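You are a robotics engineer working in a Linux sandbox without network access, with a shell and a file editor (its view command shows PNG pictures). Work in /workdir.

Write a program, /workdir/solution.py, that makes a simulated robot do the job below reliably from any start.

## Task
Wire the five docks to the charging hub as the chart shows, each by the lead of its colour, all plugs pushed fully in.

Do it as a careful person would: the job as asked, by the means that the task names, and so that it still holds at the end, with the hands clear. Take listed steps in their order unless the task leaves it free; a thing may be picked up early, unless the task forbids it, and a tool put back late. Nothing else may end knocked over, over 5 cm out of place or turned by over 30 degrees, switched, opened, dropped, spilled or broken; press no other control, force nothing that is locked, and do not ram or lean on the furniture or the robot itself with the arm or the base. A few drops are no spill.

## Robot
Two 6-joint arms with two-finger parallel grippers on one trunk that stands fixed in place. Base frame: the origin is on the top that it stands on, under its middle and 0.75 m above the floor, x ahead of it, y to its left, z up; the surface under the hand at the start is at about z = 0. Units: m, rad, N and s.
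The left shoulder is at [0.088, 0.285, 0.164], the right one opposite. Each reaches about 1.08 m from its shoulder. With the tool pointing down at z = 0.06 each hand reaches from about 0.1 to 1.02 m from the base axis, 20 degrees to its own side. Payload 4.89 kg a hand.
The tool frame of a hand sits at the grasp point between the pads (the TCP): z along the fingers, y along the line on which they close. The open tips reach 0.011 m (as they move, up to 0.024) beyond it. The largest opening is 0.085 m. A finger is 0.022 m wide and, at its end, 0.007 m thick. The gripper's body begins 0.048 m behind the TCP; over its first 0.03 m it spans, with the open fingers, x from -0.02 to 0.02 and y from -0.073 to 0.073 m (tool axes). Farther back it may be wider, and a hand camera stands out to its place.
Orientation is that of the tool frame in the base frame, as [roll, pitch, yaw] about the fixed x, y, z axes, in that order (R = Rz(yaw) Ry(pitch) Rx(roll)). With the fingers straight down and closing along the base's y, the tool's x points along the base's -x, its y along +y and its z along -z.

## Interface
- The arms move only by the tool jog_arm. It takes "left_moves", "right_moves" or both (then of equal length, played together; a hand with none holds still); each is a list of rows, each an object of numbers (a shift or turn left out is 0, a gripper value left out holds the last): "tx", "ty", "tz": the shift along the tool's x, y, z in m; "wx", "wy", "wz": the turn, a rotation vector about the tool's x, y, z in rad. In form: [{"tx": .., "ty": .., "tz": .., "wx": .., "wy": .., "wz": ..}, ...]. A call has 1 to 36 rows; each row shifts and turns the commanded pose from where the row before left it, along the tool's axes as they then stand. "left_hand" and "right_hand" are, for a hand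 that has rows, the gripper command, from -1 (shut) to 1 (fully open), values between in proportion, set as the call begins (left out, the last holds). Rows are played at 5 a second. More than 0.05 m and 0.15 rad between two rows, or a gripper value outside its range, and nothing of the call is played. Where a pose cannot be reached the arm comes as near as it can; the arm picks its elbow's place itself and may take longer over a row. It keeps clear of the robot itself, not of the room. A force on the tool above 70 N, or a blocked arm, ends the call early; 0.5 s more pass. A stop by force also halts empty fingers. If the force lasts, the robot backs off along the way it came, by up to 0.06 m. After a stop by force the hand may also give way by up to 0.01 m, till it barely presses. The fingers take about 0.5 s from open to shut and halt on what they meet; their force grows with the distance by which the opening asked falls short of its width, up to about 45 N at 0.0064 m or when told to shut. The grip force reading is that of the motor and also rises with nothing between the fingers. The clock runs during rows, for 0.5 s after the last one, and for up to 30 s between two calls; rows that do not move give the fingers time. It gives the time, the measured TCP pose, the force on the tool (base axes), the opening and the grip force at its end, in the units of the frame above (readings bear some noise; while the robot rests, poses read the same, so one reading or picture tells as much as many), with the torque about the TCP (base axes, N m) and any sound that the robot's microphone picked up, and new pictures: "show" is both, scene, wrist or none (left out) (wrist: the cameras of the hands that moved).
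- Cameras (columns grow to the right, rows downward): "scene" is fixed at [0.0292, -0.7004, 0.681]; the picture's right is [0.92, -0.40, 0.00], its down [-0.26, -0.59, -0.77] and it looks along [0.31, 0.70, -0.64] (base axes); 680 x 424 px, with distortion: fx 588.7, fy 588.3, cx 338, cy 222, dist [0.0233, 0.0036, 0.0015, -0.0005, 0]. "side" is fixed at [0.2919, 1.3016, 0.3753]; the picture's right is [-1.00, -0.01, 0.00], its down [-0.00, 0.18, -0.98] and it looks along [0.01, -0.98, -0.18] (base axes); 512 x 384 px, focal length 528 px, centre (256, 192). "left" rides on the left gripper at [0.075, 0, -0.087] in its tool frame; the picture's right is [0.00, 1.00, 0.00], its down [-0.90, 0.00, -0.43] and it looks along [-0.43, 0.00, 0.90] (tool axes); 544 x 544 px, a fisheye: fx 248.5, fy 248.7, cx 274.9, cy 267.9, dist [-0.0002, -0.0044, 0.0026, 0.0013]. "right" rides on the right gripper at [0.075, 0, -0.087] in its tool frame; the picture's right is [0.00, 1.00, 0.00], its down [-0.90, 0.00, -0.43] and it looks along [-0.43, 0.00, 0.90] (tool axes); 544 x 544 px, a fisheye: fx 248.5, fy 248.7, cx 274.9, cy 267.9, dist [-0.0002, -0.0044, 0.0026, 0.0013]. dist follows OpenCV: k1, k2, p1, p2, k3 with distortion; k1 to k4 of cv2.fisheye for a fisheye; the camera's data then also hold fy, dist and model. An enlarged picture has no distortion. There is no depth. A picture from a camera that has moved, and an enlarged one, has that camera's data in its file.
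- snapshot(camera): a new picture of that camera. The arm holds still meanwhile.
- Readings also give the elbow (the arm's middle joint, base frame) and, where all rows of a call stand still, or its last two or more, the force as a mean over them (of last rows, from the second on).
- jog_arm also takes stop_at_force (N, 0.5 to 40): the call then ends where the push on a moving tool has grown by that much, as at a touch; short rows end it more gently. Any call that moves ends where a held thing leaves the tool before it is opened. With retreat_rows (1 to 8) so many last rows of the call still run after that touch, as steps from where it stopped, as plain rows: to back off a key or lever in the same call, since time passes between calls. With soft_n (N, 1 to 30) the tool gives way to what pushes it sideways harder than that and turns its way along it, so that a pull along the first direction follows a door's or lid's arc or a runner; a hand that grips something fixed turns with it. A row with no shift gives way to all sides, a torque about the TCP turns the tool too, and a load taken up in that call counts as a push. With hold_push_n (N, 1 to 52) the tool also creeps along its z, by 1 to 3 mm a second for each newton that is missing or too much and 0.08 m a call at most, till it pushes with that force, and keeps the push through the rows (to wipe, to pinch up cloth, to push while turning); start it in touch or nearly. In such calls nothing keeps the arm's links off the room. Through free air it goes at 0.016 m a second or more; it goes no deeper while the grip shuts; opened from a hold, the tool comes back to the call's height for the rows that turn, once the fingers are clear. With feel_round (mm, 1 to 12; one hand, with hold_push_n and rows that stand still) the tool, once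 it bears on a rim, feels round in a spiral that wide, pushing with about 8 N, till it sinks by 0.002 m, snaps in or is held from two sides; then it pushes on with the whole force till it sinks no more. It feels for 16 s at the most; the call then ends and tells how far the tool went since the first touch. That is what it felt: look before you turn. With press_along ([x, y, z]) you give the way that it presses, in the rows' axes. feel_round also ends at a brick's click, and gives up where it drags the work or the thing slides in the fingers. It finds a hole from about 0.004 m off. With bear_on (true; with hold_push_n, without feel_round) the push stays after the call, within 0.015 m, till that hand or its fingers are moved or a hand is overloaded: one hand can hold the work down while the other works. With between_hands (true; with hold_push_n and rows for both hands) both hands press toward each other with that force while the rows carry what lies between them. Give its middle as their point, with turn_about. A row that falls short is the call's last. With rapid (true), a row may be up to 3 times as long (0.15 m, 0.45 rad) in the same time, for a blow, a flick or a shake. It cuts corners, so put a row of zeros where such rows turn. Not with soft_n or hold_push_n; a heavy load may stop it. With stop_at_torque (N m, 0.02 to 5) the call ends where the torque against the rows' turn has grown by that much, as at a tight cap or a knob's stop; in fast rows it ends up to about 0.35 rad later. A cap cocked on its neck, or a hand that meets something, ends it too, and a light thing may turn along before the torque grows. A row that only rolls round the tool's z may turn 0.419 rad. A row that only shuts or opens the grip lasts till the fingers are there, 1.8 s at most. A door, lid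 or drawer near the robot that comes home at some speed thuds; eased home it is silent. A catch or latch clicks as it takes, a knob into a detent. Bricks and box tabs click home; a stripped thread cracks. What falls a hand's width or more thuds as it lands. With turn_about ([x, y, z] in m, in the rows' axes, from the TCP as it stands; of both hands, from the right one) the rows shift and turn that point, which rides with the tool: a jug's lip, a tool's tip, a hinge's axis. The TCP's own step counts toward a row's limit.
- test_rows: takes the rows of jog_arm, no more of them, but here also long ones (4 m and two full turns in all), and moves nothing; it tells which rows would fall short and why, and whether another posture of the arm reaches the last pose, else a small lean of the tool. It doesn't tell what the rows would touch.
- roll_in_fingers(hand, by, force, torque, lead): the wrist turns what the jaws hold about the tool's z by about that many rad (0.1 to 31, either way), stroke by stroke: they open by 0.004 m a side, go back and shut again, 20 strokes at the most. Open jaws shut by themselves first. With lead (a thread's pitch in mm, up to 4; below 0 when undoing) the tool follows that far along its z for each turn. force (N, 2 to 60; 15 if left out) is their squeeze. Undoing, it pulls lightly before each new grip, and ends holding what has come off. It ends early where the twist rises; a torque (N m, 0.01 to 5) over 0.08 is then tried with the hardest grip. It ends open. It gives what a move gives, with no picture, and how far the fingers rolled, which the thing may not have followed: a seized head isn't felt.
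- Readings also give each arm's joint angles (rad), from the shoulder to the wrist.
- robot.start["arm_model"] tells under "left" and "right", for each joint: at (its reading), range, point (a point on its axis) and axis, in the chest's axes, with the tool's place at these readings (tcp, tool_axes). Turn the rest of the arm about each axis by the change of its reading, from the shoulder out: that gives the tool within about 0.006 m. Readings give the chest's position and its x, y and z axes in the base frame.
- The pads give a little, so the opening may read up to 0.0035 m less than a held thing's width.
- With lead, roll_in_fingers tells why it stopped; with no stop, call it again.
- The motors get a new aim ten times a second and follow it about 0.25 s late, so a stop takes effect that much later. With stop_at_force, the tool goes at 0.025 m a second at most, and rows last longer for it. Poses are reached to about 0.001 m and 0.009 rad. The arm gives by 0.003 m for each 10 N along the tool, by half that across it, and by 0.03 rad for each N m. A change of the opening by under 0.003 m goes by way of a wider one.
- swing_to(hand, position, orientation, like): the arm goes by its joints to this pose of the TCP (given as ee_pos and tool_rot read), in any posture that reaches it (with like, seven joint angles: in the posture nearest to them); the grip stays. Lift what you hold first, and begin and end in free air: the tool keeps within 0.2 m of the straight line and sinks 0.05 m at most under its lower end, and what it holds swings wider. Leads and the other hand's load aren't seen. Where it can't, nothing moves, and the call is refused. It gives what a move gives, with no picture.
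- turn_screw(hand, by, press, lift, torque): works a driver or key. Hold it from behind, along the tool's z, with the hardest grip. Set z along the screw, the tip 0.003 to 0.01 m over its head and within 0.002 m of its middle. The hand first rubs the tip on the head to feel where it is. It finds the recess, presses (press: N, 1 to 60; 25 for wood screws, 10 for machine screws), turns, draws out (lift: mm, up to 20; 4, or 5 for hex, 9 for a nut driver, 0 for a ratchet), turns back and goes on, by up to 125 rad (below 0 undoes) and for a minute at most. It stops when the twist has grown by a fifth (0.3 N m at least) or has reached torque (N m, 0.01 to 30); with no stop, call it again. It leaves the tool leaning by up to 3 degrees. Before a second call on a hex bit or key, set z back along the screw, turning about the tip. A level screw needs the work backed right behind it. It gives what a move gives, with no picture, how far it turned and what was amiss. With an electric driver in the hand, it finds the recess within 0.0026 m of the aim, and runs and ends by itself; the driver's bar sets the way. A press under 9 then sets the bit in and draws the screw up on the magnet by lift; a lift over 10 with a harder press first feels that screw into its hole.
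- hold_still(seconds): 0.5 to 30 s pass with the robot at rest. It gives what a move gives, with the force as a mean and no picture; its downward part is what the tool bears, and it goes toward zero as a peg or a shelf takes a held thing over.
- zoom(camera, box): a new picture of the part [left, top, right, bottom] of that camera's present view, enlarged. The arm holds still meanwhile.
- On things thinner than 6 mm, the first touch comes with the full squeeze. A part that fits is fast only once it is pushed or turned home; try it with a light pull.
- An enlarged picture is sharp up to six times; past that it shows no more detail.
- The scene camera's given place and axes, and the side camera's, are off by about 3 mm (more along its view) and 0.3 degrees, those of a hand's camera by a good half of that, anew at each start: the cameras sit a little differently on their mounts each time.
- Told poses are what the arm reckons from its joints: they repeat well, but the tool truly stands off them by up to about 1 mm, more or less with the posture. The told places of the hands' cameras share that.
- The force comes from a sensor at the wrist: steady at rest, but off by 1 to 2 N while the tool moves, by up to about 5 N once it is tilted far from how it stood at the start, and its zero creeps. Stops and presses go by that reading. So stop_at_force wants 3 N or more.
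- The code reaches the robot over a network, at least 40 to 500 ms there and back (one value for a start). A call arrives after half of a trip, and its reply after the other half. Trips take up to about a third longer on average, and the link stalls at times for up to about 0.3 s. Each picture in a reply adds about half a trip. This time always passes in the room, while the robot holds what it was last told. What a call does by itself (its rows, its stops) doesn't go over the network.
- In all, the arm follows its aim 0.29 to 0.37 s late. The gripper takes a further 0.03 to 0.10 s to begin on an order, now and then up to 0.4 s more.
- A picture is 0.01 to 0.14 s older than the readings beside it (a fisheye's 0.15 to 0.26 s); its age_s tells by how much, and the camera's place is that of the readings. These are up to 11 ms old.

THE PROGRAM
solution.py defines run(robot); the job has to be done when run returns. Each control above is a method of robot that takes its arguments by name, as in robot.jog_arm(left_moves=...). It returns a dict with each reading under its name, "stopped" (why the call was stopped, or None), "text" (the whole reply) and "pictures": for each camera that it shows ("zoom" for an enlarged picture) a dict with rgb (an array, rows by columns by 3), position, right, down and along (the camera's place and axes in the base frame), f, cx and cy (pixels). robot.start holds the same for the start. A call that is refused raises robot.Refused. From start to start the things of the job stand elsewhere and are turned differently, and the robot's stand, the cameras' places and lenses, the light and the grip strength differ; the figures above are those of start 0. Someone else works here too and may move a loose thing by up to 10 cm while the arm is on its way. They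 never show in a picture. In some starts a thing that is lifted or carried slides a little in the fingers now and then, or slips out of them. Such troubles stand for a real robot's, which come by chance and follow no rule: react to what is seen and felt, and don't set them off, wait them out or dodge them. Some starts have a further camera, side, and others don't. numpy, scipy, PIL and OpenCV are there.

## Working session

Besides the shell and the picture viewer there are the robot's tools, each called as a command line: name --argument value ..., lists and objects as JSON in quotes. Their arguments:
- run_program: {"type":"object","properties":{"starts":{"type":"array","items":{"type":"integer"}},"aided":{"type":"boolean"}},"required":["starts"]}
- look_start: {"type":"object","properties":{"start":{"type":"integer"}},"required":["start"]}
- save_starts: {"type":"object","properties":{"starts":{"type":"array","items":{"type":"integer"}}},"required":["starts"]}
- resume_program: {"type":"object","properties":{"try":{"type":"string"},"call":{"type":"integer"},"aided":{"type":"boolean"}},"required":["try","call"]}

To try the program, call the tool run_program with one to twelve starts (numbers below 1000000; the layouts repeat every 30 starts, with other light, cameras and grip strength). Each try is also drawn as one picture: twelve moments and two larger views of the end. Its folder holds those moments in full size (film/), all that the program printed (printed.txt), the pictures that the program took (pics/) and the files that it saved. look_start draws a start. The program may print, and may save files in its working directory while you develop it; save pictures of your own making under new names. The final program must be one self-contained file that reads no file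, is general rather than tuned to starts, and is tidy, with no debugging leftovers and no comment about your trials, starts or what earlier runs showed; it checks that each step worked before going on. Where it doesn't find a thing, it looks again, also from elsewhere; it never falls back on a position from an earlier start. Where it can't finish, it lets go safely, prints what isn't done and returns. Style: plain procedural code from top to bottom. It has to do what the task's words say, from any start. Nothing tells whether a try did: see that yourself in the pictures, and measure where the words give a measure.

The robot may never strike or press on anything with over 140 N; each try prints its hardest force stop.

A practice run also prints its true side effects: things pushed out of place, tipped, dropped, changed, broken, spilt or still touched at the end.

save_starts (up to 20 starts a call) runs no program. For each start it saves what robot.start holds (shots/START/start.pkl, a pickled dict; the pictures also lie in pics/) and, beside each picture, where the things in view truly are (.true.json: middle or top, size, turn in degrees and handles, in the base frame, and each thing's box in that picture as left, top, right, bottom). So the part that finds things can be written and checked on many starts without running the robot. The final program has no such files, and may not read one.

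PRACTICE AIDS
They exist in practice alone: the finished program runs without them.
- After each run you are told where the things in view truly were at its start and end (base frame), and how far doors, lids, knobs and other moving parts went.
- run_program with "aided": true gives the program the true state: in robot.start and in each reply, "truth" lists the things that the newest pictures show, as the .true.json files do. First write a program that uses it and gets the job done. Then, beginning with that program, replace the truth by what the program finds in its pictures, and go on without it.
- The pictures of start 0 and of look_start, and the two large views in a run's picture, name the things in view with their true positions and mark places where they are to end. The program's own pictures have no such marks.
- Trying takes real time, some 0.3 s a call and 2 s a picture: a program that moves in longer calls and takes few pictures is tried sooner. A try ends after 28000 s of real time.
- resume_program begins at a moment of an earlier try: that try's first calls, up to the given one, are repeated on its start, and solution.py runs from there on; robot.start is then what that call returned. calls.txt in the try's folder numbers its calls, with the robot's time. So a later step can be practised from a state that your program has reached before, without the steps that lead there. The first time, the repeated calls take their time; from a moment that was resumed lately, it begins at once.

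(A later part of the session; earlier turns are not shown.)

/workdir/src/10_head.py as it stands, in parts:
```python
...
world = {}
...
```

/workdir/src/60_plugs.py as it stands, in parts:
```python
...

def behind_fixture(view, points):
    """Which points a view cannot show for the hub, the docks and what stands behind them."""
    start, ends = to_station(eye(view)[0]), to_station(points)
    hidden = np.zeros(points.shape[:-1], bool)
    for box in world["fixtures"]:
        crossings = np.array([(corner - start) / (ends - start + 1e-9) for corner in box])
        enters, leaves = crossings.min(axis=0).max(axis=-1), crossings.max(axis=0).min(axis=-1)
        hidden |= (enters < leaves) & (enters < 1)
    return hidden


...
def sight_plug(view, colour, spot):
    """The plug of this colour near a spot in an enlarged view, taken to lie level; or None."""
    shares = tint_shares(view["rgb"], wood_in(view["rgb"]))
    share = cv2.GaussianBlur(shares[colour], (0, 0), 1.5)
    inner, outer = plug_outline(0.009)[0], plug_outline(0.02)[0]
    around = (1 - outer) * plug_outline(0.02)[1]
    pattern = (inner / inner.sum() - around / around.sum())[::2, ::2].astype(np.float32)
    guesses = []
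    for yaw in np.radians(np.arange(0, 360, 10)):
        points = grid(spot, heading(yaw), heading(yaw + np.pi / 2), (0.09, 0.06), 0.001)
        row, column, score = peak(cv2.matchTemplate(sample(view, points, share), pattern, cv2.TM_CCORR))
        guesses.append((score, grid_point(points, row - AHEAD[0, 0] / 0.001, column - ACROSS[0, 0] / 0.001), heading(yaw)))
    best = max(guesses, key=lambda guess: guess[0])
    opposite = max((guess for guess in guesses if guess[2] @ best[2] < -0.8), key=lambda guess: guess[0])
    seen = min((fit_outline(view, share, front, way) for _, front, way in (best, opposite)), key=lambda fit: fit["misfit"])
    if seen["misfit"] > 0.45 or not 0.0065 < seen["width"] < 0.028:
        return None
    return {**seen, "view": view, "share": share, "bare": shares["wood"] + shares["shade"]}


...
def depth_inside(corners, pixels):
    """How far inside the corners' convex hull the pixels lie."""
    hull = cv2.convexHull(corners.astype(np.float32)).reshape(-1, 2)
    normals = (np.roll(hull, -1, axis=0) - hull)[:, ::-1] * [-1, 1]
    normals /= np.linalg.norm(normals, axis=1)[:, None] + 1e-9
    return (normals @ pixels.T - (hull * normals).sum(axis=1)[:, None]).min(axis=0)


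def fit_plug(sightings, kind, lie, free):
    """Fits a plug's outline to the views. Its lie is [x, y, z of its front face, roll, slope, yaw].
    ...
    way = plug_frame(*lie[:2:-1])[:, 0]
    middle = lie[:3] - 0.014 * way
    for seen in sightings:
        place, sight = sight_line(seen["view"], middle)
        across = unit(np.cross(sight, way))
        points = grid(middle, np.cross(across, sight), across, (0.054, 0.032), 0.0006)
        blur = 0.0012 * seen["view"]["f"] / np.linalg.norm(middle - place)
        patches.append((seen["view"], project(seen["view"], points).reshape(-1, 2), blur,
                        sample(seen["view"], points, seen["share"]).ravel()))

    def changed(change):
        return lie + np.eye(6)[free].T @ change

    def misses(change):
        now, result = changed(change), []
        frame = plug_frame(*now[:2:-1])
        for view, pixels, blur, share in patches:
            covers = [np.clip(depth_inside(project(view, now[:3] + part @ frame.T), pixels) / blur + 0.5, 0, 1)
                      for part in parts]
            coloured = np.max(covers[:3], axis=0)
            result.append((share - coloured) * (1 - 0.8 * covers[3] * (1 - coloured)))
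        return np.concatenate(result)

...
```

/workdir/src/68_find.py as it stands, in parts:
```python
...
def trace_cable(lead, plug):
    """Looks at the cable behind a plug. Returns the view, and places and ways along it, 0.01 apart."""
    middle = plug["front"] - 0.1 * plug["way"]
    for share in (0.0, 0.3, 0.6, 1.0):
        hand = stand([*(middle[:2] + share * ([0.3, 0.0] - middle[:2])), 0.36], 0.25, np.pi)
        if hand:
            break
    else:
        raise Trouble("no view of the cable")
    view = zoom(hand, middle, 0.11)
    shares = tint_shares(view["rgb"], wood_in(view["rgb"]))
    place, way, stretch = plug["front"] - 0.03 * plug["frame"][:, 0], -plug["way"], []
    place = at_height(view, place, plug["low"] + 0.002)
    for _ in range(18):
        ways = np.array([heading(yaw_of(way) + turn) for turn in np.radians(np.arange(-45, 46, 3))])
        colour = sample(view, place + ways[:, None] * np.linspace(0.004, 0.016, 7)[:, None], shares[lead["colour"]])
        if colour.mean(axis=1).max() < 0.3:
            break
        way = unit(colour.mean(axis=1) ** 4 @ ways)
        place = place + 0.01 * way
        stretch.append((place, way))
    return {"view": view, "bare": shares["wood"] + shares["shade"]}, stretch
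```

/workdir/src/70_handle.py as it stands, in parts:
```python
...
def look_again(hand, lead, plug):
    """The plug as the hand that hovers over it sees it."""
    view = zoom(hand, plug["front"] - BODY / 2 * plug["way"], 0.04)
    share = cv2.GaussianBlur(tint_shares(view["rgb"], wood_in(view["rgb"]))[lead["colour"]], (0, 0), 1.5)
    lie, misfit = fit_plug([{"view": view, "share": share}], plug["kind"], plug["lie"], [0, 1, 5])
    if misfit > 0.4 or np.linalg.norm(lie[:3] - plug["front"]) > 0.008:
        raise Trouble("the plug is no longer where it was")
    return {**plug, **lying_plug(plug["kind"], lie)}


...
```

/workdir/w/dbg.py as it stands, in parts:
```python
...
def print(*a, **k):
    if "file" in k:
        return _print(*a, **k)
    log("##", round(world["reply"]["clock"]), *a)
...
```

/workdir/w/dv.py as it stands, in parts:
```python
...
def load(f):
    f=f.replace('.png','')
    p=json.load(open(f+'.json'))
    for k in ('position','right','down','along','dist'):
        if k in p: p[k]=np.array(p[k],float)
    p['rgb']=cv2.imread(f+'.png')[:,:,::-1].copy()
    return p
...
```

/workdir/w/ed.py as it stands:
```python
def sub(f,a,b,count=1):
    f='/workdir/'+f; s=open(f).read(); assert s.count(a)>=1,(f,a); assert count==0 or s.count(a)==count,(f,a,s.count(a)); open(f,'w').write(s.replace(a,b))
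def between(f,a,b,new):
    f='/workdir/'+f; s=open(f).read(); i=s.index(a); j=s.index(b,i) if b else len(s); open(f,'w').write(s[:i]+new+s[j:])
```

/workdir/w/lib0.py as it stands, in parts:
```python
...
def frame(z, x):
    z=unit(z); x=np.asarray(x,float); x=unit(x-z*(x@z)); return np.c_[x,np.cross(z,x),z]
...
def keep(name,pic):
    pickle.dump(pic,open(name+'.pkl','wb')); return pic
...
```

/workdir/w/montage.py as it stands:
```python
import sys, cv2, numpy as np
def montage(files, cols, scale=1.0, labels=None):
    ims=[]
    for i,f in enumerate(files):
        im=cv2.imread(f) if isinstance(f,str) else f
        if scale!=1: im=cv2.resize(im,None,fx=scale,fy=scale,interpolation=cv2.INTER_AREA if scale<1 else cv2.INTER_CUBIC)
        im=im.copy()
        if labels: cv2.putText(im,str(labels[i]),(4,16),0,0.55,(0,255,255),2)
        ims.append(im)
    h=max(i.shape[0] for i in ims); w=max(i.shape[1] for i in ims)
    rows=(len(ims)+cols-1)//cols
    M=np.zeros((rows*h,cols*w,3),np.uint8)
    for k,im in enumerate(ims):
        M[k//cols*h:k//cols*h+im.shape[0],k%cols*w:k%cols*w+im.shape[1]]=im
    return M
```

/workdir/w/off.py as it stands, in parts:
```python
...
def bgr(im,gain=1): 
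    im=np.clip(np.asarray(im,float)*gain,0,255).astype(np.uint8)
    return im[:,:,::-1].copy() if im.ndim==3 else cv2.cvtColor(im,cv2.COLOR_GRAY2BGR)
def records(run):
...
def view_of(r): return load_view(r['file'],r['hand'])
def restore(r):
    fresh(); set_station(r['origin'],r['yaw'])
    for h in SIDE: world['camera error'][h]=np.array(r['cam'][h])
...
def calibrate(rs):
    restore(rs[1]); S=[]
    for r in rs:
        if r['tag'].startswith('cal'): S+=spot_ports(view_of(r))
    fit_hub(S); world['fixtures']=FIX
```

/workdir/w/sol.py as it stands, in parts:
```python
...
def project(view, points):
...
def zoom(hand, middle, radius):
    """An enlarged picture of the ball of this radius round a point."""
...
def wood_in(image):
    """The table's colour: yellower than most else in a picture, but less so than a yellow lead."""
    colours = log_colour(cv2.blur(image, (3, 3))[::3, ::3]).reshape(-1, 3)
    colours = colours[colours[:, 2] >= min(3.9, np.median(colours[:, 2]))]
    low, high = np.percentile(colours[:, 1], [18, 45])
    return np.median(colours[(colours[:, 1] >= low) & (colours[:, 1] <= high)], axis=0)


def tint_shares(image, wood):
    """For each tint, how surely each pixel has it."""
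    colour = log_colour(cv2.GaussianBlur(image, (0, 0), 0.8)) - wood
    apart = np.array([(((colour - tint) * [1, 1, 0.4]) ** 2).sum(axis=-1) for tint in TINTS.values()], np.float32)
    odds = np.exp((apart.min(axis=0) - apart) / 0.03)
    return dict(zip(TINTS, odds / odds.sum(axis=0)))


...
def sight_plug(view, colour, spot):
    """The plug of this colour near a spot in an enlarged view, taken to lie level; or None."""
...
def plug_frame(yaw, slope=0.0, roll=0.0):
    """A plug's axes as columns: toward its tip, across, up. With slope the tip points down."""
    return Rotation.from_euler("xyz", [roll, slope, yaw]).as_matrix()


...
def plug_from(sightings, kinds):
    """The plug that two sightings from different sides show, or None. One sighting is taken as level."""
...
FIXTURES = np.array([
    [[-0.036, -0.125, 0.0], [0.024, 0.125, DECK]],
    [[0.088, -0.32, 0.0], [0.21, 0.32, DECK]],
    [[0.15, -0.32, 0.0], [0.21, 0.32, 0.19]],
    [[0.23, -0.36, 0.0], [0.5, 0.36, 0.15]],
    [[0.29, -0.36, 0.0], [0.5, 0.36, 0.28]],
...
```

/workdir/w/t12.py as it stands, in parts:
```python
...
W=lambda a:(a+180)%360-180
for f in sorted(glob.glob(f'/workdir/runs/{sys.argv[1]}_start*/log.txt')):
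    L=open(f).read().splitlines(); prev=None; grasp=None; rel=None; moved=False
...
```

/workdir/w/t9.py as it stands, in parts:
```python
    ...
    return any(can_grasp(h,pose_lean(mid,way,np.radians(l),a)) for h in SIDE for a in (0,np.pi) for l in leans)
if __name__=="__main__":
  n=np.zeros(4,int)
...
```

```bash
cd /workdir/w && cat > t16.py <<'E'
from off import *
import off,re,time
def cases(pat,keep=lambda c,m:True):
    for d in sorted(glob.glob(f'/workdir/runs/{pat}')):
        run=os.path.basename(d); rs=records(run)
        for l in open(d+'/log.txt'):
            m=re.match(r'## \d+ (\w+) (hub|dock) (\w+) pic (\d+) .* mis (\S+)',l)
            if not m or not keep(m[1],float(m[5])): continue
            k=int(m[4])-1; colour,kind=m[1],m[3]
            t=rs[k]['T'].get(colour+(' wide' if kind=='wide' else ' small')+' plug')
            if not t: continue
            c=np.array(t['centre']); j=k
            while 'zoom' in rs[j]['file']: j-=1
            restore(rs[k]); best=None
            for i in range(j+1,k):
                if np.abs(np.subtract(rs[i]['pose'][rs[i]['hand']],rs[j]['pose'][rs[j]['hand']])[:3]).max()>0.002: continue
                v=view_of(rs[i]); e=np.linalg.norm(project(v,c)-np.array(v['rgb'].shape[:2])/2)
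                if best is None or e<best[0]: best=(e,i)
            if best: yield run,k,colour,kind,t,rs[best[1]],rs[k]
def one(case):
    run,k,colour,kind,t,a,b=case
    restore(b); world['fixtures']=FIXTURES
    c=np.array(t['centre']); spot=np.r_[c[:2],0.005]
    S=[sight_plug(view_of(r),colour,spot) for r in (a,b)]
    if None in S: return f"{run[-2:]} {k+1} {colour} {kind} no sighting {[s is None for s in S]}"
    small={'yellow':'round','blue':'round'}.get(colour,'flat')
    p=plug_from(S,['wide',small])
    if p is None: return f"{run[-2:]} {k+1} {colour} no fit"
    cen=p['front']-plug_frame(*p['lie'][:2:-1])[:,0]*(0.036-t['size'][2]/2)
    return f"{run[-2:]} {k+1:3d} {colour:6s} {kind:5s} {p['kind']:5s} z {c[2]*1e3:.0f} rs {np.degrees([p['roll'],p['lie'][4]]).round(0)} ts {90-t['tilt']} err {((cen-c)*1e3).round(1)} mis {p['misfit']:.2f}"
if __name__=='__main__':
    C=list(cases('012_start*',lambda c,m: m>0.065 or (c=='white' and m>0.025)))
    import pickle; pickle.dump(C,open('cases.pkl','wb')); print(len(C))
    ims=[]
    for case in C:
        if (case[0][-2:],case[1]+1) in (('31',165),('37',89),('54',200),('54',96),('34',101)):
            restore(case[6])
            for r in case[5:]:
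                v=view_of(r); sh=tint_shares(v['rgb'],wood_in(v['rgb']))
                u=project(v,np.array(case[4]['centre'])).astype(int); cut=lambda im: cv2.getRectSubPix(np.ascontiguousarray(im),(240,240),tuple(map(float,u)))
                ims+=[cut(bgr(v['rgb'])),cut(bgr(np.dstack([sh[case[2]],sh['grey'],sh['dark']]),255))]
    cv2.imwrite('m.png',montage(ims,4,1.2))
E
python3 t16.py
```

```text
43
```

View /workdir/w/m.png

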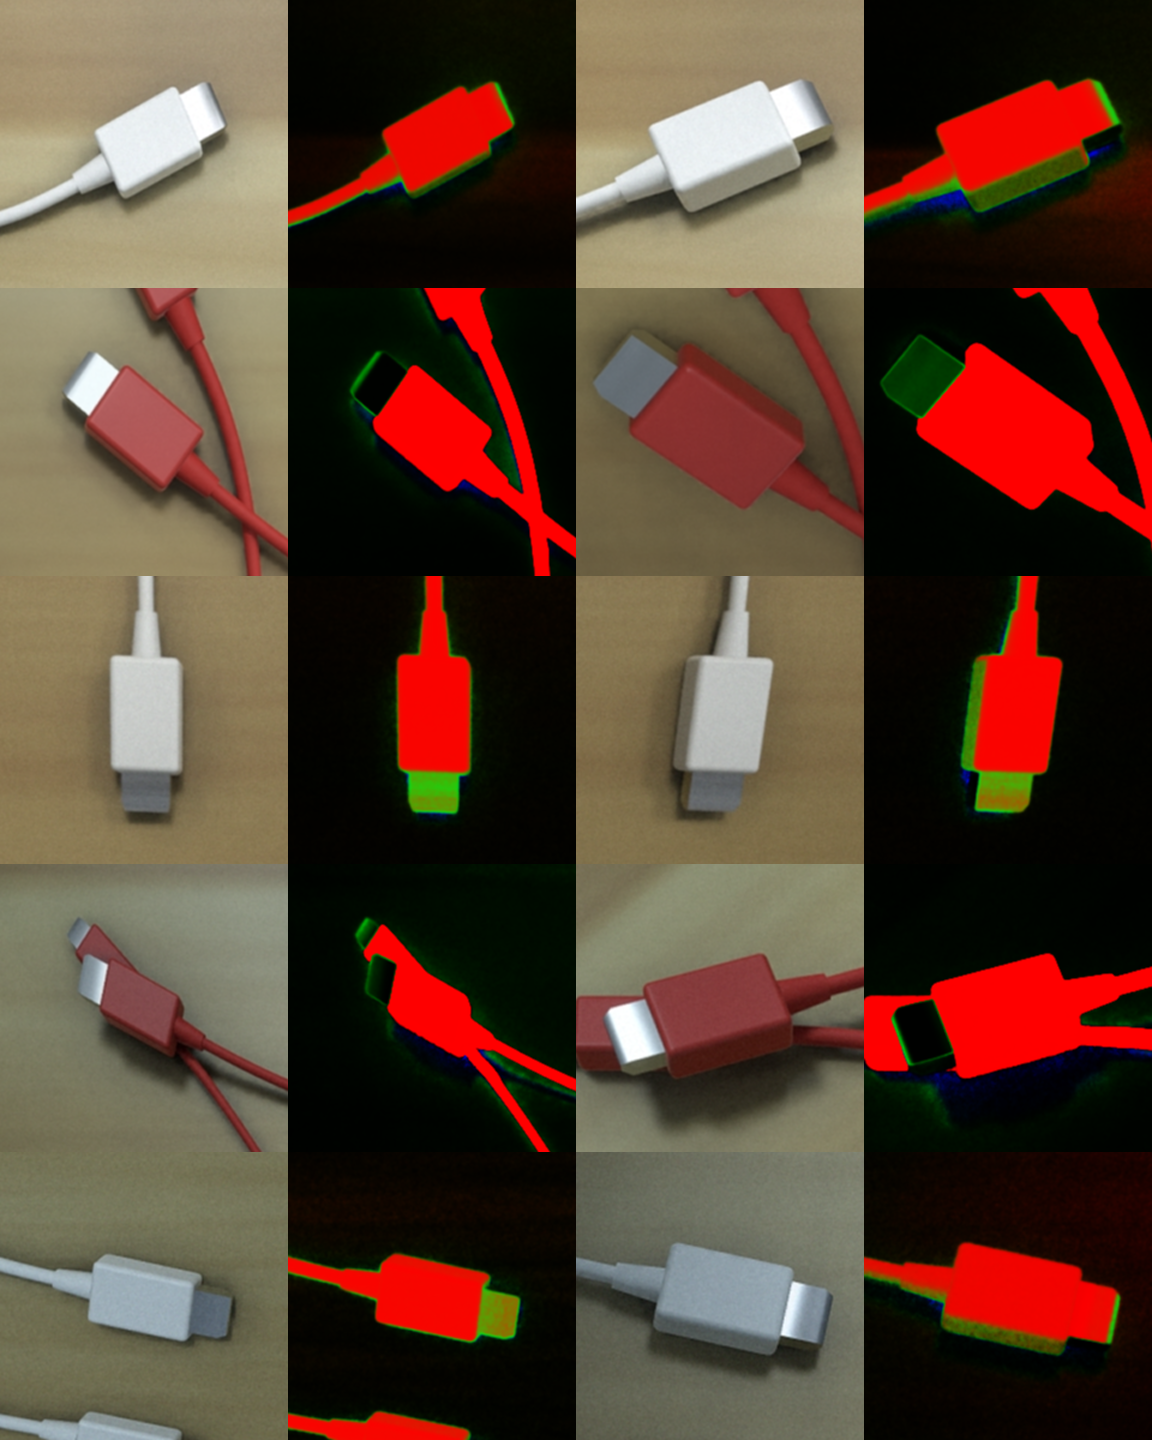

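```bash
cd /workdir && cat > w/t17.py <<'E'
from t16 import *
import pickle
from multiprocessing import Pool
C=pickle.load(open('cases.pkl','rb'))
if __name__=='__main__':
    with Pool(2) as p:
        for s in p.map(one,C): print(s)
E
python3 - <<'E'
import sys; sys.path.insert(0,'w')
from ed import sub
sub('src/60_plugs.py','''def behind_fixture(view, points):''','''def lead_in(view, colour):
    """A close view with the pixels of a lead's colour and those of the bare table."""
    shares = tint_shares(view["rgb"], wood_in(view["rgb"]))
    share = shares[colour] + shares["grey"] * (colour == "white")
    return {"view": view, "share": cv2.GaussianBlur(share, (0, 0), 1.5), "bare": shares["wood"] + shares["shade"]}


def behind_fixture(view, points):''')
sub('src/60_plugs.py','''    shares = tint_shares(view["rgb"], wood_in(view["rgb"]))
    share = cv2.GaussianBlur(shares[colour], (0, 0), 1.5)
    inner,''','''    pixels = lead_in(view, colour)
    share = pixels["share"]
    inner,''')
sub('src/60_plugs.py','''    return {**seen, "view": view, "share": share, "bare": shares["wood"] + shares["shade"]}''','''    return {**seen, **pixels}''')
sub('src/60_plugs.py','''            covers = [np.clip(depth_inside(project(view, now[:3] + part @ frame.T), pixels) / blur + 0.5, 0, 1)
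                      for part in parts]
            coloured = np.max(covers[:3], axis=0)
            result.append((share - coloured) * (1 - 0.8 * covers[3] * (1 - coloured)))
''','''            depths = [depth_inside(project(view, now[:3] + part @ frame.T), pixels) / blur for part in parts]
            depth = np.max(depths[:3], axis=0)
            coloured, metal = np.clip([depth + 0.5, depths[3] + 0.5], 0, 1)
            result.append((share - coloured) * (1 - 0.8 * metal * (1 - coloured)) * np.clip(1.6 + 0.35 * depth, 0.3, 1))
''')
sub('src/70_handle.py','''    share = cv2.GaussianBlur(tint_shares(view["rgb"], wood_in(view["rgb"]))[lead["colour"]], (0, 0), 1.5)
    lie, misfit = fit_plug([{"view": view, "share": share}], plug''','''    lie, misfit = fit_plug([lead_in(view, lead["colour"])], plug''')
sub('src/68_find.py','''    view = zoom(hand, middle, 0.11)
    shares = tint_shares(view["rgb"], wood_in(view["rgb"]))
''','''    seen = lead_in(zoom(hand, middle, 0.11), lead["colour"])
    view = seen["view"]
''')
sub('src/68_find.py','''shares[lead["colour"]])''','''seen["share"])''')
sub('src/68_find.py','''    return {"view": view, "bare": shares["wood"] + shares["shade"]}, stretch''','''    return seen, stretch''')
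E
cd w && time OMP_NUM_THREADS=1 python3 t17.py
```

```text
31  87 green  wide  wide  z 5 rs [-3. -6.] ts 0 err [0.2 1.6 0.9] mis 0.08
31 149 white  wide  wide  z 5 rs [-5. -1.] ts 0 err [-0.2  0.   0.4] mis 0.04
31 155 white  wide  wide  z 5 rs [ 1. -2.] ts 0 err [-0.7  0.1 -0.1] mis 0.04
31 165 white  wide  wide  z 5 rs [-6. -4.] ts 0 err [ 0.2 -0.   0.9] mis 0.07
31 170 white  wide  wide  z 5 rs [ 3. -2.] ts 0 err [-0.6  0.2  0.3] mis 0.07
31 180 white  wide  wide  z 5 rs [ 6. -1.] ts 0 err [-0.3 -0.1  0.4] mis 0.05
31 186 white  wide  wide  z 5 rs [-0. -2.] ts 0 err [ 0.3 -0.3 -0.2] mis 0.07
34  91 red    wide  wide  z 5 rs [-0. -1.] ts 0 err [ 0.7  0.6 -0.3] mis 0.04
34 101 red    wide  wide  z 5 rs [2. 1.] ts 2 err [0.2 0.8 0. ] mis 0.06
34 107 red    wide  wide  z 5 rs [-6. -3.] ts 0 err [1.5 0.1 0.7] mis 0.09
34 182 white  wide  wide  z 5 rs [-3. -1.] ts 0 err [-0.4 -1.2  0.1] mis 0.03
34 188 white  wide  wide  z 5 rs [-1. -1.] ts 0 err [-0.8 -0.9 -0.1] mis 0.02
34 194 white  wide  wide  z 5 rs [-1. -1.] ts 0 err [-0.4 -1.1 -0.2] mis 0.03
34 200 white  wide  wide  z 5 rs [ 2. -0.] ts 0 err [-0.4 -1.  -0.2] mis 0.05
34 205 white  wide  wide  z 5 rs [ 2. -1.] ts 0 err [-0.9 -0.6 -0.1] mis 0.03
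34 211 white  wide  wide  z 5 rs [-0. -0.] ts 0 err [-0.5 -0.7 -0.4] mis 0.03
37  52 white  wide  wide  z 5 rs [ 5. -0.] ts 0 err [-1.  -0.2  0.1] mis 0.06
37  61 white  wide  wide  z 5 rs [-7.  1.] ts 2 err [-0.5 -0.5  0.5] mis 0.06
37  69 white  wide  wide  z 5 rs [-7.  1.] ts 2 err [-0.5 -0.5  0.6] mis 0.06
37  76 white  wide  wide  z 5 rs [ 4. -1.] ts 0 err [-1.8  0.4  0.2] mis 0.04
37  83 white  wide  wide  z 5 rs [ 4. -1.] ts 0 err [-1.7  0.4  0.2] mis 0.04
37  89 white  wide  wide  z 5 rs [ 7. -2.] ts 0 err [-2.5  0.5  0.7] mis 0.04
37  94 white  wide  wide  z 5 rs [ 6. -3.] ts 0 err [-1.5  0.6  0.8] mis 0.04
37 118 white  flat  flat  z 7 rs [-90.  -0.] ts 0 err [-0.5  0.3 -0.5] mis 0.04
37 128 white  flat  flat  z 7 rs [84. -0.] ts 0 err [-0.5  1.4 -0.2] mis 0.04
37 138 white  flat  flat  z 8 rs [83. -4.] ts -1 err [-0.5  1.1 -0.5] mis 0.07
37 148 white  flat  flat  z 8 rs [87. -3.] ts -1 err [-1.1  1.6 -0.8] mis 0.05
37 158 white  flat  flat  z 8 rs [-61.  -2.] ts 0 err [-0.8  0.6 -0.6] mis 0.03
37 167 white  flat  flat  z 8 rs [-46.  -1.] ts 0 err [-0.8  0.5 -1. ] mis 0.04
45 172 white  wide  wide  z 5 rs [ 3. -1.] ts 0 err [-0.3  0.1  0.2] mis 0.04
54  96 red    wide  wide  z 12 rs [-47.  20.] ts -6 err [ 1.4 -0.4  0.8] mis 0.16
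54 147 red    wide  wide  z 12 rs [-45.  -7.] ts -6 err [-0.1  0.6 -2.2] mis 0.13
54 200 white  wide  wide  z 5 rs [ 3. -1.] ts 0 err [ 0.  -1.   0.1] mis 0.04
54 224 white  wide  wide  z 9 rs [72. -1.] ts 0 err [-0.7 -0.2  0.3] mis 0.03
54 236 white  wide  wide  z 9 rs [-89.  -1.] ts -2 err [-0.3  1.  -0.2] mis 0.04
54 247 white  wide  wide  z 10 rs [88. -7.] ts -7 err [ 0.3  0.5 -0.1] mis 0.06
56  43 white  wide  wide  z 5 rs [-6. -1.] ts 0 err [-0.7 -0.5  0.4] mis 0.04
56  65 white  wide  wide  z 5 rs [-1. -1.] ts 0 err [ 1.   0.2 -0.1] mis 0.04
56  80 white  wide  wide  z 5 rs [ 1. -1.] ts 0 err [ 0.2  0.4 -0.3] mis 0.04
56  86 white  wide  wide  z 5 rs [-4. -0.] ts 0 err [-0.  -1.5  0. ] mis 0.04
56  96 white  wide  wide  z 5 rs [-3.  1.] ts 2 err [-0.2  0.1 -0. ] mis 0.11
56 114 white  wide  wide  z 5 rs [-2.  1.] ts 2 err [ 0.6  0.4 -0.1] mis 0.12
56 156 red    wide  wide  z 11 rs [-89.  11.] ts 10 err [-0.6 -0.7 -0.1] mis 0.02
real	0m33.519s
user	0m59.907s
sys	0m0.866s
```

```bash
cd /workdir && python3 - <<'E'
import re,glob,numpy as np
def nums(s): return [float(x) for x in re.findall(r'-?\d+\.?\d*',s)]
W=lambda a:(a+180)%360-180
for f in sorted(glob.glob('runs/012_start*/log.txt')):
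    L=open(f).read().splitlines(); hang=None; port=None
    for i,l in enumerate(L):
        m=re.match(r'\s+\[\d+\] t=\S+ \w+ n=\d+ \[(.*?)\] \[(.*?)\]',l)
        if m:
            p=nums(m[1])
            if abs(p[2]-0.42)<0.002: hang=p+nums(m[2])
            if 'feel_round' in l: last=p
        if re.match(r'## \d+ wide .*snap',l): port=np.array(last[:2])+[0.019,0]; h=hang
        m=re.match(r'## \d+ (\w+) dock (\w+) pic \d+ \[(.*?)\] \[(.*?)\]',l)
        if m and port is not None:
            o=np.array(h[:2])-port; r=np.array(nums(m[3]))-port; b=np.degrees(np.arctan2(o[1],o[0])); a=nums(m[4]); s=np.sign(b)
            print(f[-10:-8],m[1][:3],m[2],f"port {port.round(2)} plan b {b:5.0f} r {np.linalg.norm(o)+0.02:.2f} | got b {np.degrees(np.arctan2(r[1],r[0])):5.0f} r {np.linalg.norm(r):.2f} head {a[2]:5.0f} (toward 180: {s*W(a[2]-b):4.0f}) roll {a[0]:.0f} slope {a[1]:.0f}")
            port=None
E
```

```text
31 yel round port [ 0.37 -0.1 ] plan b  -150 r 0.18 | got b  -158 r 0.20 head  -178 (toward 180:   28) roll 0 slope 2
31 blu round port [ 0.37 -0.02] plan b   100 r 0.22 | got b    97 r 0.28 head   111 (toward 180:   11) roll 0 slope -1
31 red flat port [ 0.37 -0.06] plan b   150 r 0.22 | got b   142 r 0.20 head   168 (toward 180:   18) roll 4 slope -1
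31 gre flat port [ 0.37 -0.14] plan b   150 r 0.22 | got b   138 r 0.21 head   161 (toward 180:   11) roll 3 slope -0
34 yel round port [ 0.32 -0.  ] plan b   150 r 0.22 | got b   119 r 0.28 head   126 (toward 180:  -24) roll 0 slope 1
34 blu round port [0.32 0.08] plan b   109 r 0.22 | got b   102 r 0.24 head   120 (toward 180:   11) roll 0 slope -0
34 red flat port [0.32 0.04] plan b   129 r 0.22 | got b   120 r 0.24 head   149 (toward 180:   20) roll 0 slope 1
34 gre flat port [ 0.32 -0.04] plan b   150 r 0.22 | got b   139 r 0.21 head   166 (toward 180:   16) roll -0 slope 0
37 yel round port [ 0.32 -0.05] plan b   119 r 0.22 | got b    79 r 0.31 head    82 (toward 180:  -37) roll 0 slope -0
37 whi flat port [ 0.32 -0.13] plan b  -109 r 0.18 | got b   -99 r 0.19 head  -103 (toward 180:   -6) roll 89 slope -1
45 yel round port [ 0.27 -0.  ] plan b   -90 r 0.25 | got b   -97 r 0.24 head  -117 (toward 180:   27) roll 0 slope 3
45 blu round port [0.27 0.08] plan b   109 r 0.22 | got b    96 r 0.28 head   110 (toward 180:    1) roll 0 slope -0
45 red flat port [0.27 0.04] plan b   129 r 0.22 | got b   125 r 0.22 head   148 (toward 180:   19) roll 6 slope -1
45 gre flat port [ 0.27 -0.04] plan b   -90 r 0.25 | got b   -87 r 0.27 head   -99 (toward 180:    9) roll 10 slope -1
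54 yel round port [ 0.37 -0.05] plan b  -150 r 0.22 | got b  -142 r 0.20 head  -163 (toward 180:   13) roll 0 slope 9
54 blu round port [0.37 0.03] plan b    99 r 0.22 | got b    90 r 0.27 head   103 (toward 180:    4) roll 0 slope -1
54 red flat port [ 0.37 -0.01] plan b   130 r 0.25 | got b   122 r 0.23 head   144 (toward 180:   14) roll 1 slope 0
54 gre flat port [ 0.37 -0.09] plan b   150 r 0.22 | got b   138 r 0.21 head   169 (toward 180:   19) roll 0 slope 6
56 yel round port [ 0.32 -0.1 ] plan b   150 r 0.22 | got b   156 r 0.22 head   166 (toward 180:   16) roll 0 slope 0
56 blu round port [ 0.32 -0.02] plan b   120 r 0.22 | got b   105 r 0.27 head   117 (toward 180:   -3) roll 0 slope -0
56 red flat port [ 0.32 -0.06] plan b    89 r 0.25 | got b    86 r 0.28 head    95 (toward 180:    6) roll 2 slope -0
```

```bash
cd /workdir && wc -l src/*.py && cat src/10_head.py src/20_geom.py src/30_move.py
```

```text
   47 src/10_head.py
  201 src/20_geom.py
  101 src/30_move.py
   84 src/40_cam.py
  125 src/50_station.py
   90 src/55_chart.py
  244 src/60_plugs.py
   93 src/65_survey.py
   91 src/68_find.py
  350 src/70_handle.py
   20 src/80_init.py
   24 src/90_run.py
 1470 total
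"""Wires five docks to a charging hub as the chart shows.

The sockets face upward and the plugs lie flat, so each plug is taken with the hand leaning over
its cable, swung tip-down and felt into its socket. A plug that cannot be taken like that is first
laid down elsewhere.

A pose is [x, y, z, roll, tilt, yaw]. Yaw is the heading of the hand's camera side, tilt leans the
fingers toward that side, and roll = tilt = 0 has them straight down.
"""
from itertools import islice, product

import cv2
import numpy as np
from scipy import ndimage
from scipy.optimize import least_squares, linear_sum_assignment
from scipy.spatial.transform import Rotation

UP = np.array([0.0, 0.0, 1.0])
SIDE = {"left": 1, "right": -1}
OTHER = {"left": "right", "right": "left"}

# Sizes of the parts.
DECK = 0.030
PORT_PITCH = 0.040
BODY = 0.025
PLUGS = {
    "wide": {"width": 0.017, "thick": 0.009, "corner": 0.0015, "tip": 0.009},
    "flat": {"width": 0.013, "thick": 0.008, "corner": 0.0015, "tip": 0.006},
    "round": {"width": 0.011, "thick": 0.011, "corner": 0.0055, "tip": 0.010},
    "cable": {"width": 0.004, "thick": 0.004, "corner": 0.002, "tip": 0.0},
}
TETHER = 0.30

FINGER_REACH = 0.0235
FINGER_PLAY = 0.011
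GRASP_TILT = np.radians(55)
CRUISE = 0.14
HANG = 0.42
WALL = 0.81

world = {}


class Trouble(Exception):
    """A step did not work; the caller looks again."""


# ---------------------------------------------------------------- geometry and clearance

def unit(v):
    return np.asarray(v, float) / np.linalg.norm(v)


def heading(yaw):
    return np.array([np.cos(yaw), np.sin(yaw), 0.0])


def yaw_of(way):
    return np.arctan2(way[1], way[0])


def wrap(angle):
    return (angle + np.pi) % (2 * np.pi) - np.pi


def make_pose(place, tilt, yaw, roll=0.0):
    return np.array([*place, roll, tilt, yaw], float)


def axes_of(pose):
    return Rotation.from_euler("xyz", [np.pi + pose[3], -pose[4], pose[5]]).as_matrix()


def measured(hand):
    roll, pitch, yaw = world["reply"][hand + "_tool_rot"]
    return make_pose(world["reply"][hand + "_ee_pos"], -pitch, yaw, wrap(roll - np.pi))


def beads(start, end, radius, count):
    """A row of spheres [x, y, z, radius] that stands for a link."""
    share = np.linspace(0, 1, count)[:, None]
    return np.c_[(1 - share) * start + share * end, np.full(count, radius)]


HAND_BEADS = np.vstack([
    beads([0, 0, -0.115], [0, 0, -0.29], 0.042, 7),
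    beads([0, -0.045, -0.055], [0, 0.045, -0.055], 0.022, 4),
    beads([0, -0.03, -0.09], [0, 0.03, -0.09], 0.025, 3),
    beads([0.04, 0, -0.122], [0.068, 0, -0.105], 0.008, 3),
    beads([-0.045, -0.01, -0.094], [-0.045, 0.01, -0.094], 0.014, 2),
    [[0.08, 0, -0.098, 0.021]],
])
FINGER_BEADS = np.vstack([beads([0, y, -0.025], [0, y, 0.011], 0.012, 3) for y in (-0.018, 0.018)])
POST_BEADS = np.vstack([
    beads([0, 0, 0.1], [-0.15, 0, 0.75], 0.022, 22),
    beads([-0.04, 0, 0.09], [0.06, 0, 0.09], 0.032, 5),
    [[0, 0, 0.02, 0.052]],
])


def arm_shape(hand, pose):
    """The last joint's angle and the arm's spheres at this pose, or None if it is out of range."""
    side, shoulder, axes = SIDE[hand], world["shoulder"][hand], axes_of(pose)
    wrist = pose[:3] - 0.242 * axes[:, 2]
    out = wrist - shoulder
    if np.hypot(out[0], out[1]) < 0.17:
        return None
    ahead = heading(np.arctan2(out[1], out[0]) + side * np.arcsin(0.134 / np.hypot(out[0], out[1])))
    inward = side * np.array([ahead[1], -ahead[0], 0.0])
    if abs(inward @ axes[:, 2]) > 0.95:
        return None
    link = side * unit(np.cross(inward, axes[:, 2]))
    knuckle = wrist - 0.1 * link - 0.134 * inward
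    span = np.linalg.norm(knuckle - shoulder)
    if not 0.135 < span < 0.795:
        return None
    lift = (np.arctan2((knuckle - shoulder) @ ahead, knuckle[2] - shoulder[2])
            - np.arccos((0.425 ** 2 + span ** 2 - 0.392 ** 2) / (2 * 0.425 * span)))
    elbow = shoulder + 0.425 * (ahead * np.sin(lift) + UP * np.cos(lift))
    return {
        "twist": -side * np.arctan2(link @ axes[:, 1], -link @ axes[:, 0]),
        "fingers": np.c_[pose[:3] + FINGER_BEADS[:, :3] @ axes.T, FINGER_BEADS[:, 3]],
        "hand": np.c_[pose[:3] + HAND_BEADS[:, :3] @ axes.T, HAND_BEADS[:, 3]],
        "wrist": np.vstack([beads(knuckle - 0.02 * inward, knuckle + 0.134 * inward, 0.047, 4),
                            beads(wrist - 0.12 * link, wrist, 0.045, 4)]),
        "forearm": beads(elbow, knuckle, 0.045, 9),
        "upper": np.vstack([beads(shoulder + 0.138 * inward, elbow + 0.138 * inward, 0.057, 9),
                            beads(shoulder, shoulder + 0.15 * inward, 0.065, 4),
                            beads(shoulder * [1, 1, 0], shoulder, 0.07, 4),
                            beads(elbow, elbow + 0.15 * inward, 0.062, 3)]),
    }


def bead_gap(some, others):
    apart = np.linalg.norm(some[:, None, :3] - others[None, :, :3], axis=2)
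    return (apart - some[:, None, 3] - others[None, :, 3]).min()


def to_station(points):
    """Base coordinates to the hub's: origin under its middle port, x toward the docks."""
    return (np.asarray(points) - world["origin"]) @ world["axes"]


def from_station(points):
    return np.asarray(points) @ world["axes"].T + world["origin"]


def box_gap(spheres, boxes):
    local = to_station(spheres[:, :3])[:, None]
    outside = np.maximum(np.maximum(boxes[None, :, 0] - local, local - boxes[None, :, 1]), 0)
    return (np.linalg.norm(outside, axis=2) - spheres[:, None, 3]).min()


def clearance(hand, pose, at_socket=False, idle=None):
    """How far the arm stays from all that it must not touch, and the last joint's angle.

    At a socket the hand may come close to the seated plugs and their cables.
    """
    shape = arm_shape(hand, pose)
    if shape is None or abs(shape["twist"]) > 2.98:
        return -1.0, 0.0
    front = np.vstack([shape["fingers"], shape["hand"], shape["wrist"]])
    moving = np.vstack([front, shape["forearm"]])
    bulky = np.vstack([shape["hand"][:7], shape["wrist"]])
    whole = np.vstack([moving, shape["upper"]])
    gaps = [WALL - (abs(whole[:, 1]) + whole[:, 3]).max(),
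            bead_gap(front, shape["upper"]) - 0.025,
            bead_gap(shape["hand"][7:], shape["forearm"]) - 0.01,
            bead_gap(moving, POST_BEADS) - 0.008,
            (bulky[:, 2] - bulky[:, 3]).min() - 0.01,
            (shape["hand"][:, 2] - shape["hand"][:, 3]).min() - 0.005]
    if idle is not None:
        gaps.append(bead_gap(moving, idle) - 0.03)
    if world["held"] and world["held"]["hand"] == hand and world["held"]["anchor"] is not None:
        gaps.append(world["held"]["slack"] - np.linalg.norm(pose[:3] - world["held"]["anchor"]))
    if at_socket:
        gaps.append(box_gap(moving[len(FINGER_BEADS):], world["fixtures"]))
    else:
        gaps.append(box_gap(moving, np.array([*world["fixtures"], *world["wiring"]])))
    return min(gaps), shape["twist"]


def idle_beads(hand, pose=None):
    shape = arm_shape(hand, measured(hand) if pose is None else pose)
    return np.vstack([shape[part] for part in ("fingers", "hand", "wrist", "forearm", "upper")])


def parking_arc(hand):
    """Poses that turn an arm, drawn up over its shoulder, till it is out of the other's way."""
    side, foot = SIDE[hand], world["shoulder"][hand] * [1, 1, 0]
    return [make_pose(foot + 0.27 * heading(angle - 0.52 * side) + 0.66 * UP, 0.0, angle + np.pi)
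            for angle in side * np.radians([40, 74, 108, 142])]


def reachable(hand, *poses, at_socket=False):
    idle = world["parked"][OTHER[hand]]
    return all(clearance(hand, pose, at_socket, idle)[0] > 0 for pose in poses)


def leg(start, end):
    """The change of pose on a straight leg, turning the short way round."""
    return np.r_[end[:5] - start[:5], wrap(end[5] - start[5])]


def leg_length(start, end):
    """The least number of rows for a straight leg."""
    change = leg(start, end)
    return max(np.linalg.norm(change[:3]) / 0.048, np.linalg.norm(change[3:]) / 0.125)


def path_is_clear(hand, path, at_socket=False):
    """Whether the straight legs are free; the arm may leave a tight place in which it stands."""
    idle = idle_beads(OTHER[hand])
    first, twist = clearance(hand, path[0], at_socket, idle)
    for start, end in zip(path, path[1:]):
        for pose in np.linspace(start, start + leg(start, end), int(1.5 * leg_length(start, end)) + 2)[1:]:
            gap, turned = clearance(hand, pose, at_socket, idle)
            near_start = np.linalg.norm(pose[:3] - path[0][:3]) < 0.1
            if gap < (min(first - 0.004, 0) if near_start else 0) or abs(turned - twist) > 1.5:
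                return False
            twist = turned
    return True


def raised(pose, height):
    return np.r_[pose[:2], max(pose[2], height), pose[3:]]


def find_path(hand, start, goal, height, detours=True, at_socket=False):
    """Poses from start to goal: up to at least the height, across, and down. None if there is no way."""
    short = wrap(goal[5] - start[5])
    tops = [height, *(top for top in (0.09, CRUISE, 0.26, 0.36, 0.46) if top > height)]
    stops = [None, [0.30, 0.0], [0.36, 0.18 * SIDE[hand]], [0.26, -0.12 * SIDE[hand]]]
    turns = [short, short - np.sign(short) * 2 * np.pi]
    inward = np.r_[unit([0.3, 0.0] - start[:2] + 1e-6), 0, 0, 0, 0]
    ways = product((0, 0.06), tops, stops, turns) if detours else product([0], tops[:3], stops[:1], turns[:1])
    for sway, top, stop, turn in ways:
        across = [raised(start + sway * inward, top), raised(np.r_[goal[:5], start[5] + turn], top)]
        if stop is not None:
            across[1:1] = [make_pose([*stop, pose[2]], 0.0, pose[5]) for pose in across]
        if abs(turn) > 3:
            half = len(across) // 2
            across.insert(half, (across[half - 1] + across[half]) / 2)
        if path_is_clear(hand, [start, *across]) and path_is_clear(hand, [across[-1], goal], at_socket):
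            return [*across, goal]
    return None


# ---------------------------------------------------------------- moving

def call(name, **arguments):
    """Runs a control of the robot and notes its readings and sounds."""
    reply = getattr(world["robot"], name)(**arguments)
    if "left_ee_pos" in reply:
        world["reply"] = reply
    for line in reply["text"].splitlines():
        if line.startswith("heard"):
            world["sounds"] += [sound for sound in ("snap", "pop") if sound in line]
    return reply


def row_between(start, end):
    before, after = axes_of(start), axes_of(end)
    shift = before.T @ (end[:3] - start[:3])
    turn = Rotation.from_matrix(before.T @ after).as_rotvec()
    return dict(zip(("tx", "ty", "tz", "wx", "wy", "wz"), map(float, [*shift, *turn])))


def jog(hand, rows, **options):
    reply, held = call("jog_arm", **{hand + "_moves": rows}, **options), world["held"]
    if held and reply[held["hand"] + "_grip_width"] < min(0.6 * held["width"], held["width"] - 0.002):
        held["width"] = reply[held["hand"] + "_grip_width"]
        if held["width"] < 0.001:
            world["held"] = None
        raise Trouble("the lead slipped in the fingers")
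    return reply


def follow(hand, path, pace=1.0, **options):
    """Moves through the poses on straight legs. Returns why the robot stopped early, or None.

    A pace under 0.6 eases each leg in and out, so that a hanging lead stays calm.
    """
    poses = [measured(hand)]
    for end in path:
        start = poses[-1]
        share = np.linspace(0, 1, int(np.ceil(leg_length(start, end) / pace - 1e-6)) + 1)[1:]
        if pace < 0.6 and "stop_at_force" not in options:
            share = (1 - np.cos(np.pi * share)) / 2
        poses += [start + s * leg(start, end) for s in share]
    poses += [poses[-1]] * 2
    rows = [row_between(a, b) for a, b in zip(poses, poses[1:])]
    for first in range(0, len(rows), 36):
        reply = jog(hand, rows[first:first + 36], **options)
        if reply["stopped"]:
            return reply["stopped"]
        if "out of reach" in reply["text"] and leg_length(measured(hand), poses[:first + 37][-1]) > 0.25:
            return "out of reach"
    return "the hand fell short" if leg_length(measured(hand), poses[-1]) > 0.25 else None


def shift(hand, offset, pace=1.0, **options):
    return follow(hand, [measured(hand) + np.r_[offset, 0, 0, 0]], pace, **options)


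def drive(hand, path, pace=1.0):
    if path is None:
        raise Trouble(f"no free way for the {hand} hand")
    stopped = follow(hand, path, pace)
    if stopped:
        raise Trouble(f"the {hand} hand did not arrive: {stopped}")


def is_parked(hand):
    return leg_length(measured(hand), parking_arc(hand)[-1]) < 1


def park(hand):
    if not is_parked(hand):
        arc = parking_arc(hand)
        path = find_path(hand, measured(hand), arc[0], CRUISE)
        drive(hand, path and path + arc[1:])


def travel(hand, goal, height=CRUISE, pace=1.0, at_socket=False):
    """Takes the hand to a pose by a free way, with the other arm parked."""
    park(OTHER[hand])
    world["out"] = hand
    back = parking_arc(hand)[-2::-1] if is_parked(hand) else []
    if leg_length(measured(hand), goal) > 0.25:
        path = find_path(hand, back[-1] if back else measured(hand), goal, height, at_socket=at_socket)
        drive(hand, path and back + path, pace)


def hands():
    """Both hands, first the one that is not parked."""
    return [world["out"], OTHER[world["out"]]]


def finger_order(opening):
    return float(np.clip(2 * opening / 0.085 - 1, -1, 1))


def set_fingers(hand, opening):
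    """Opens or shuts the fingers and returns the width that they read."""
    jog(hand, [{}] * 2, **{hand + "_hand": finger_order(opening)})
    return world["reply"][hand + "_grip_width"]
```

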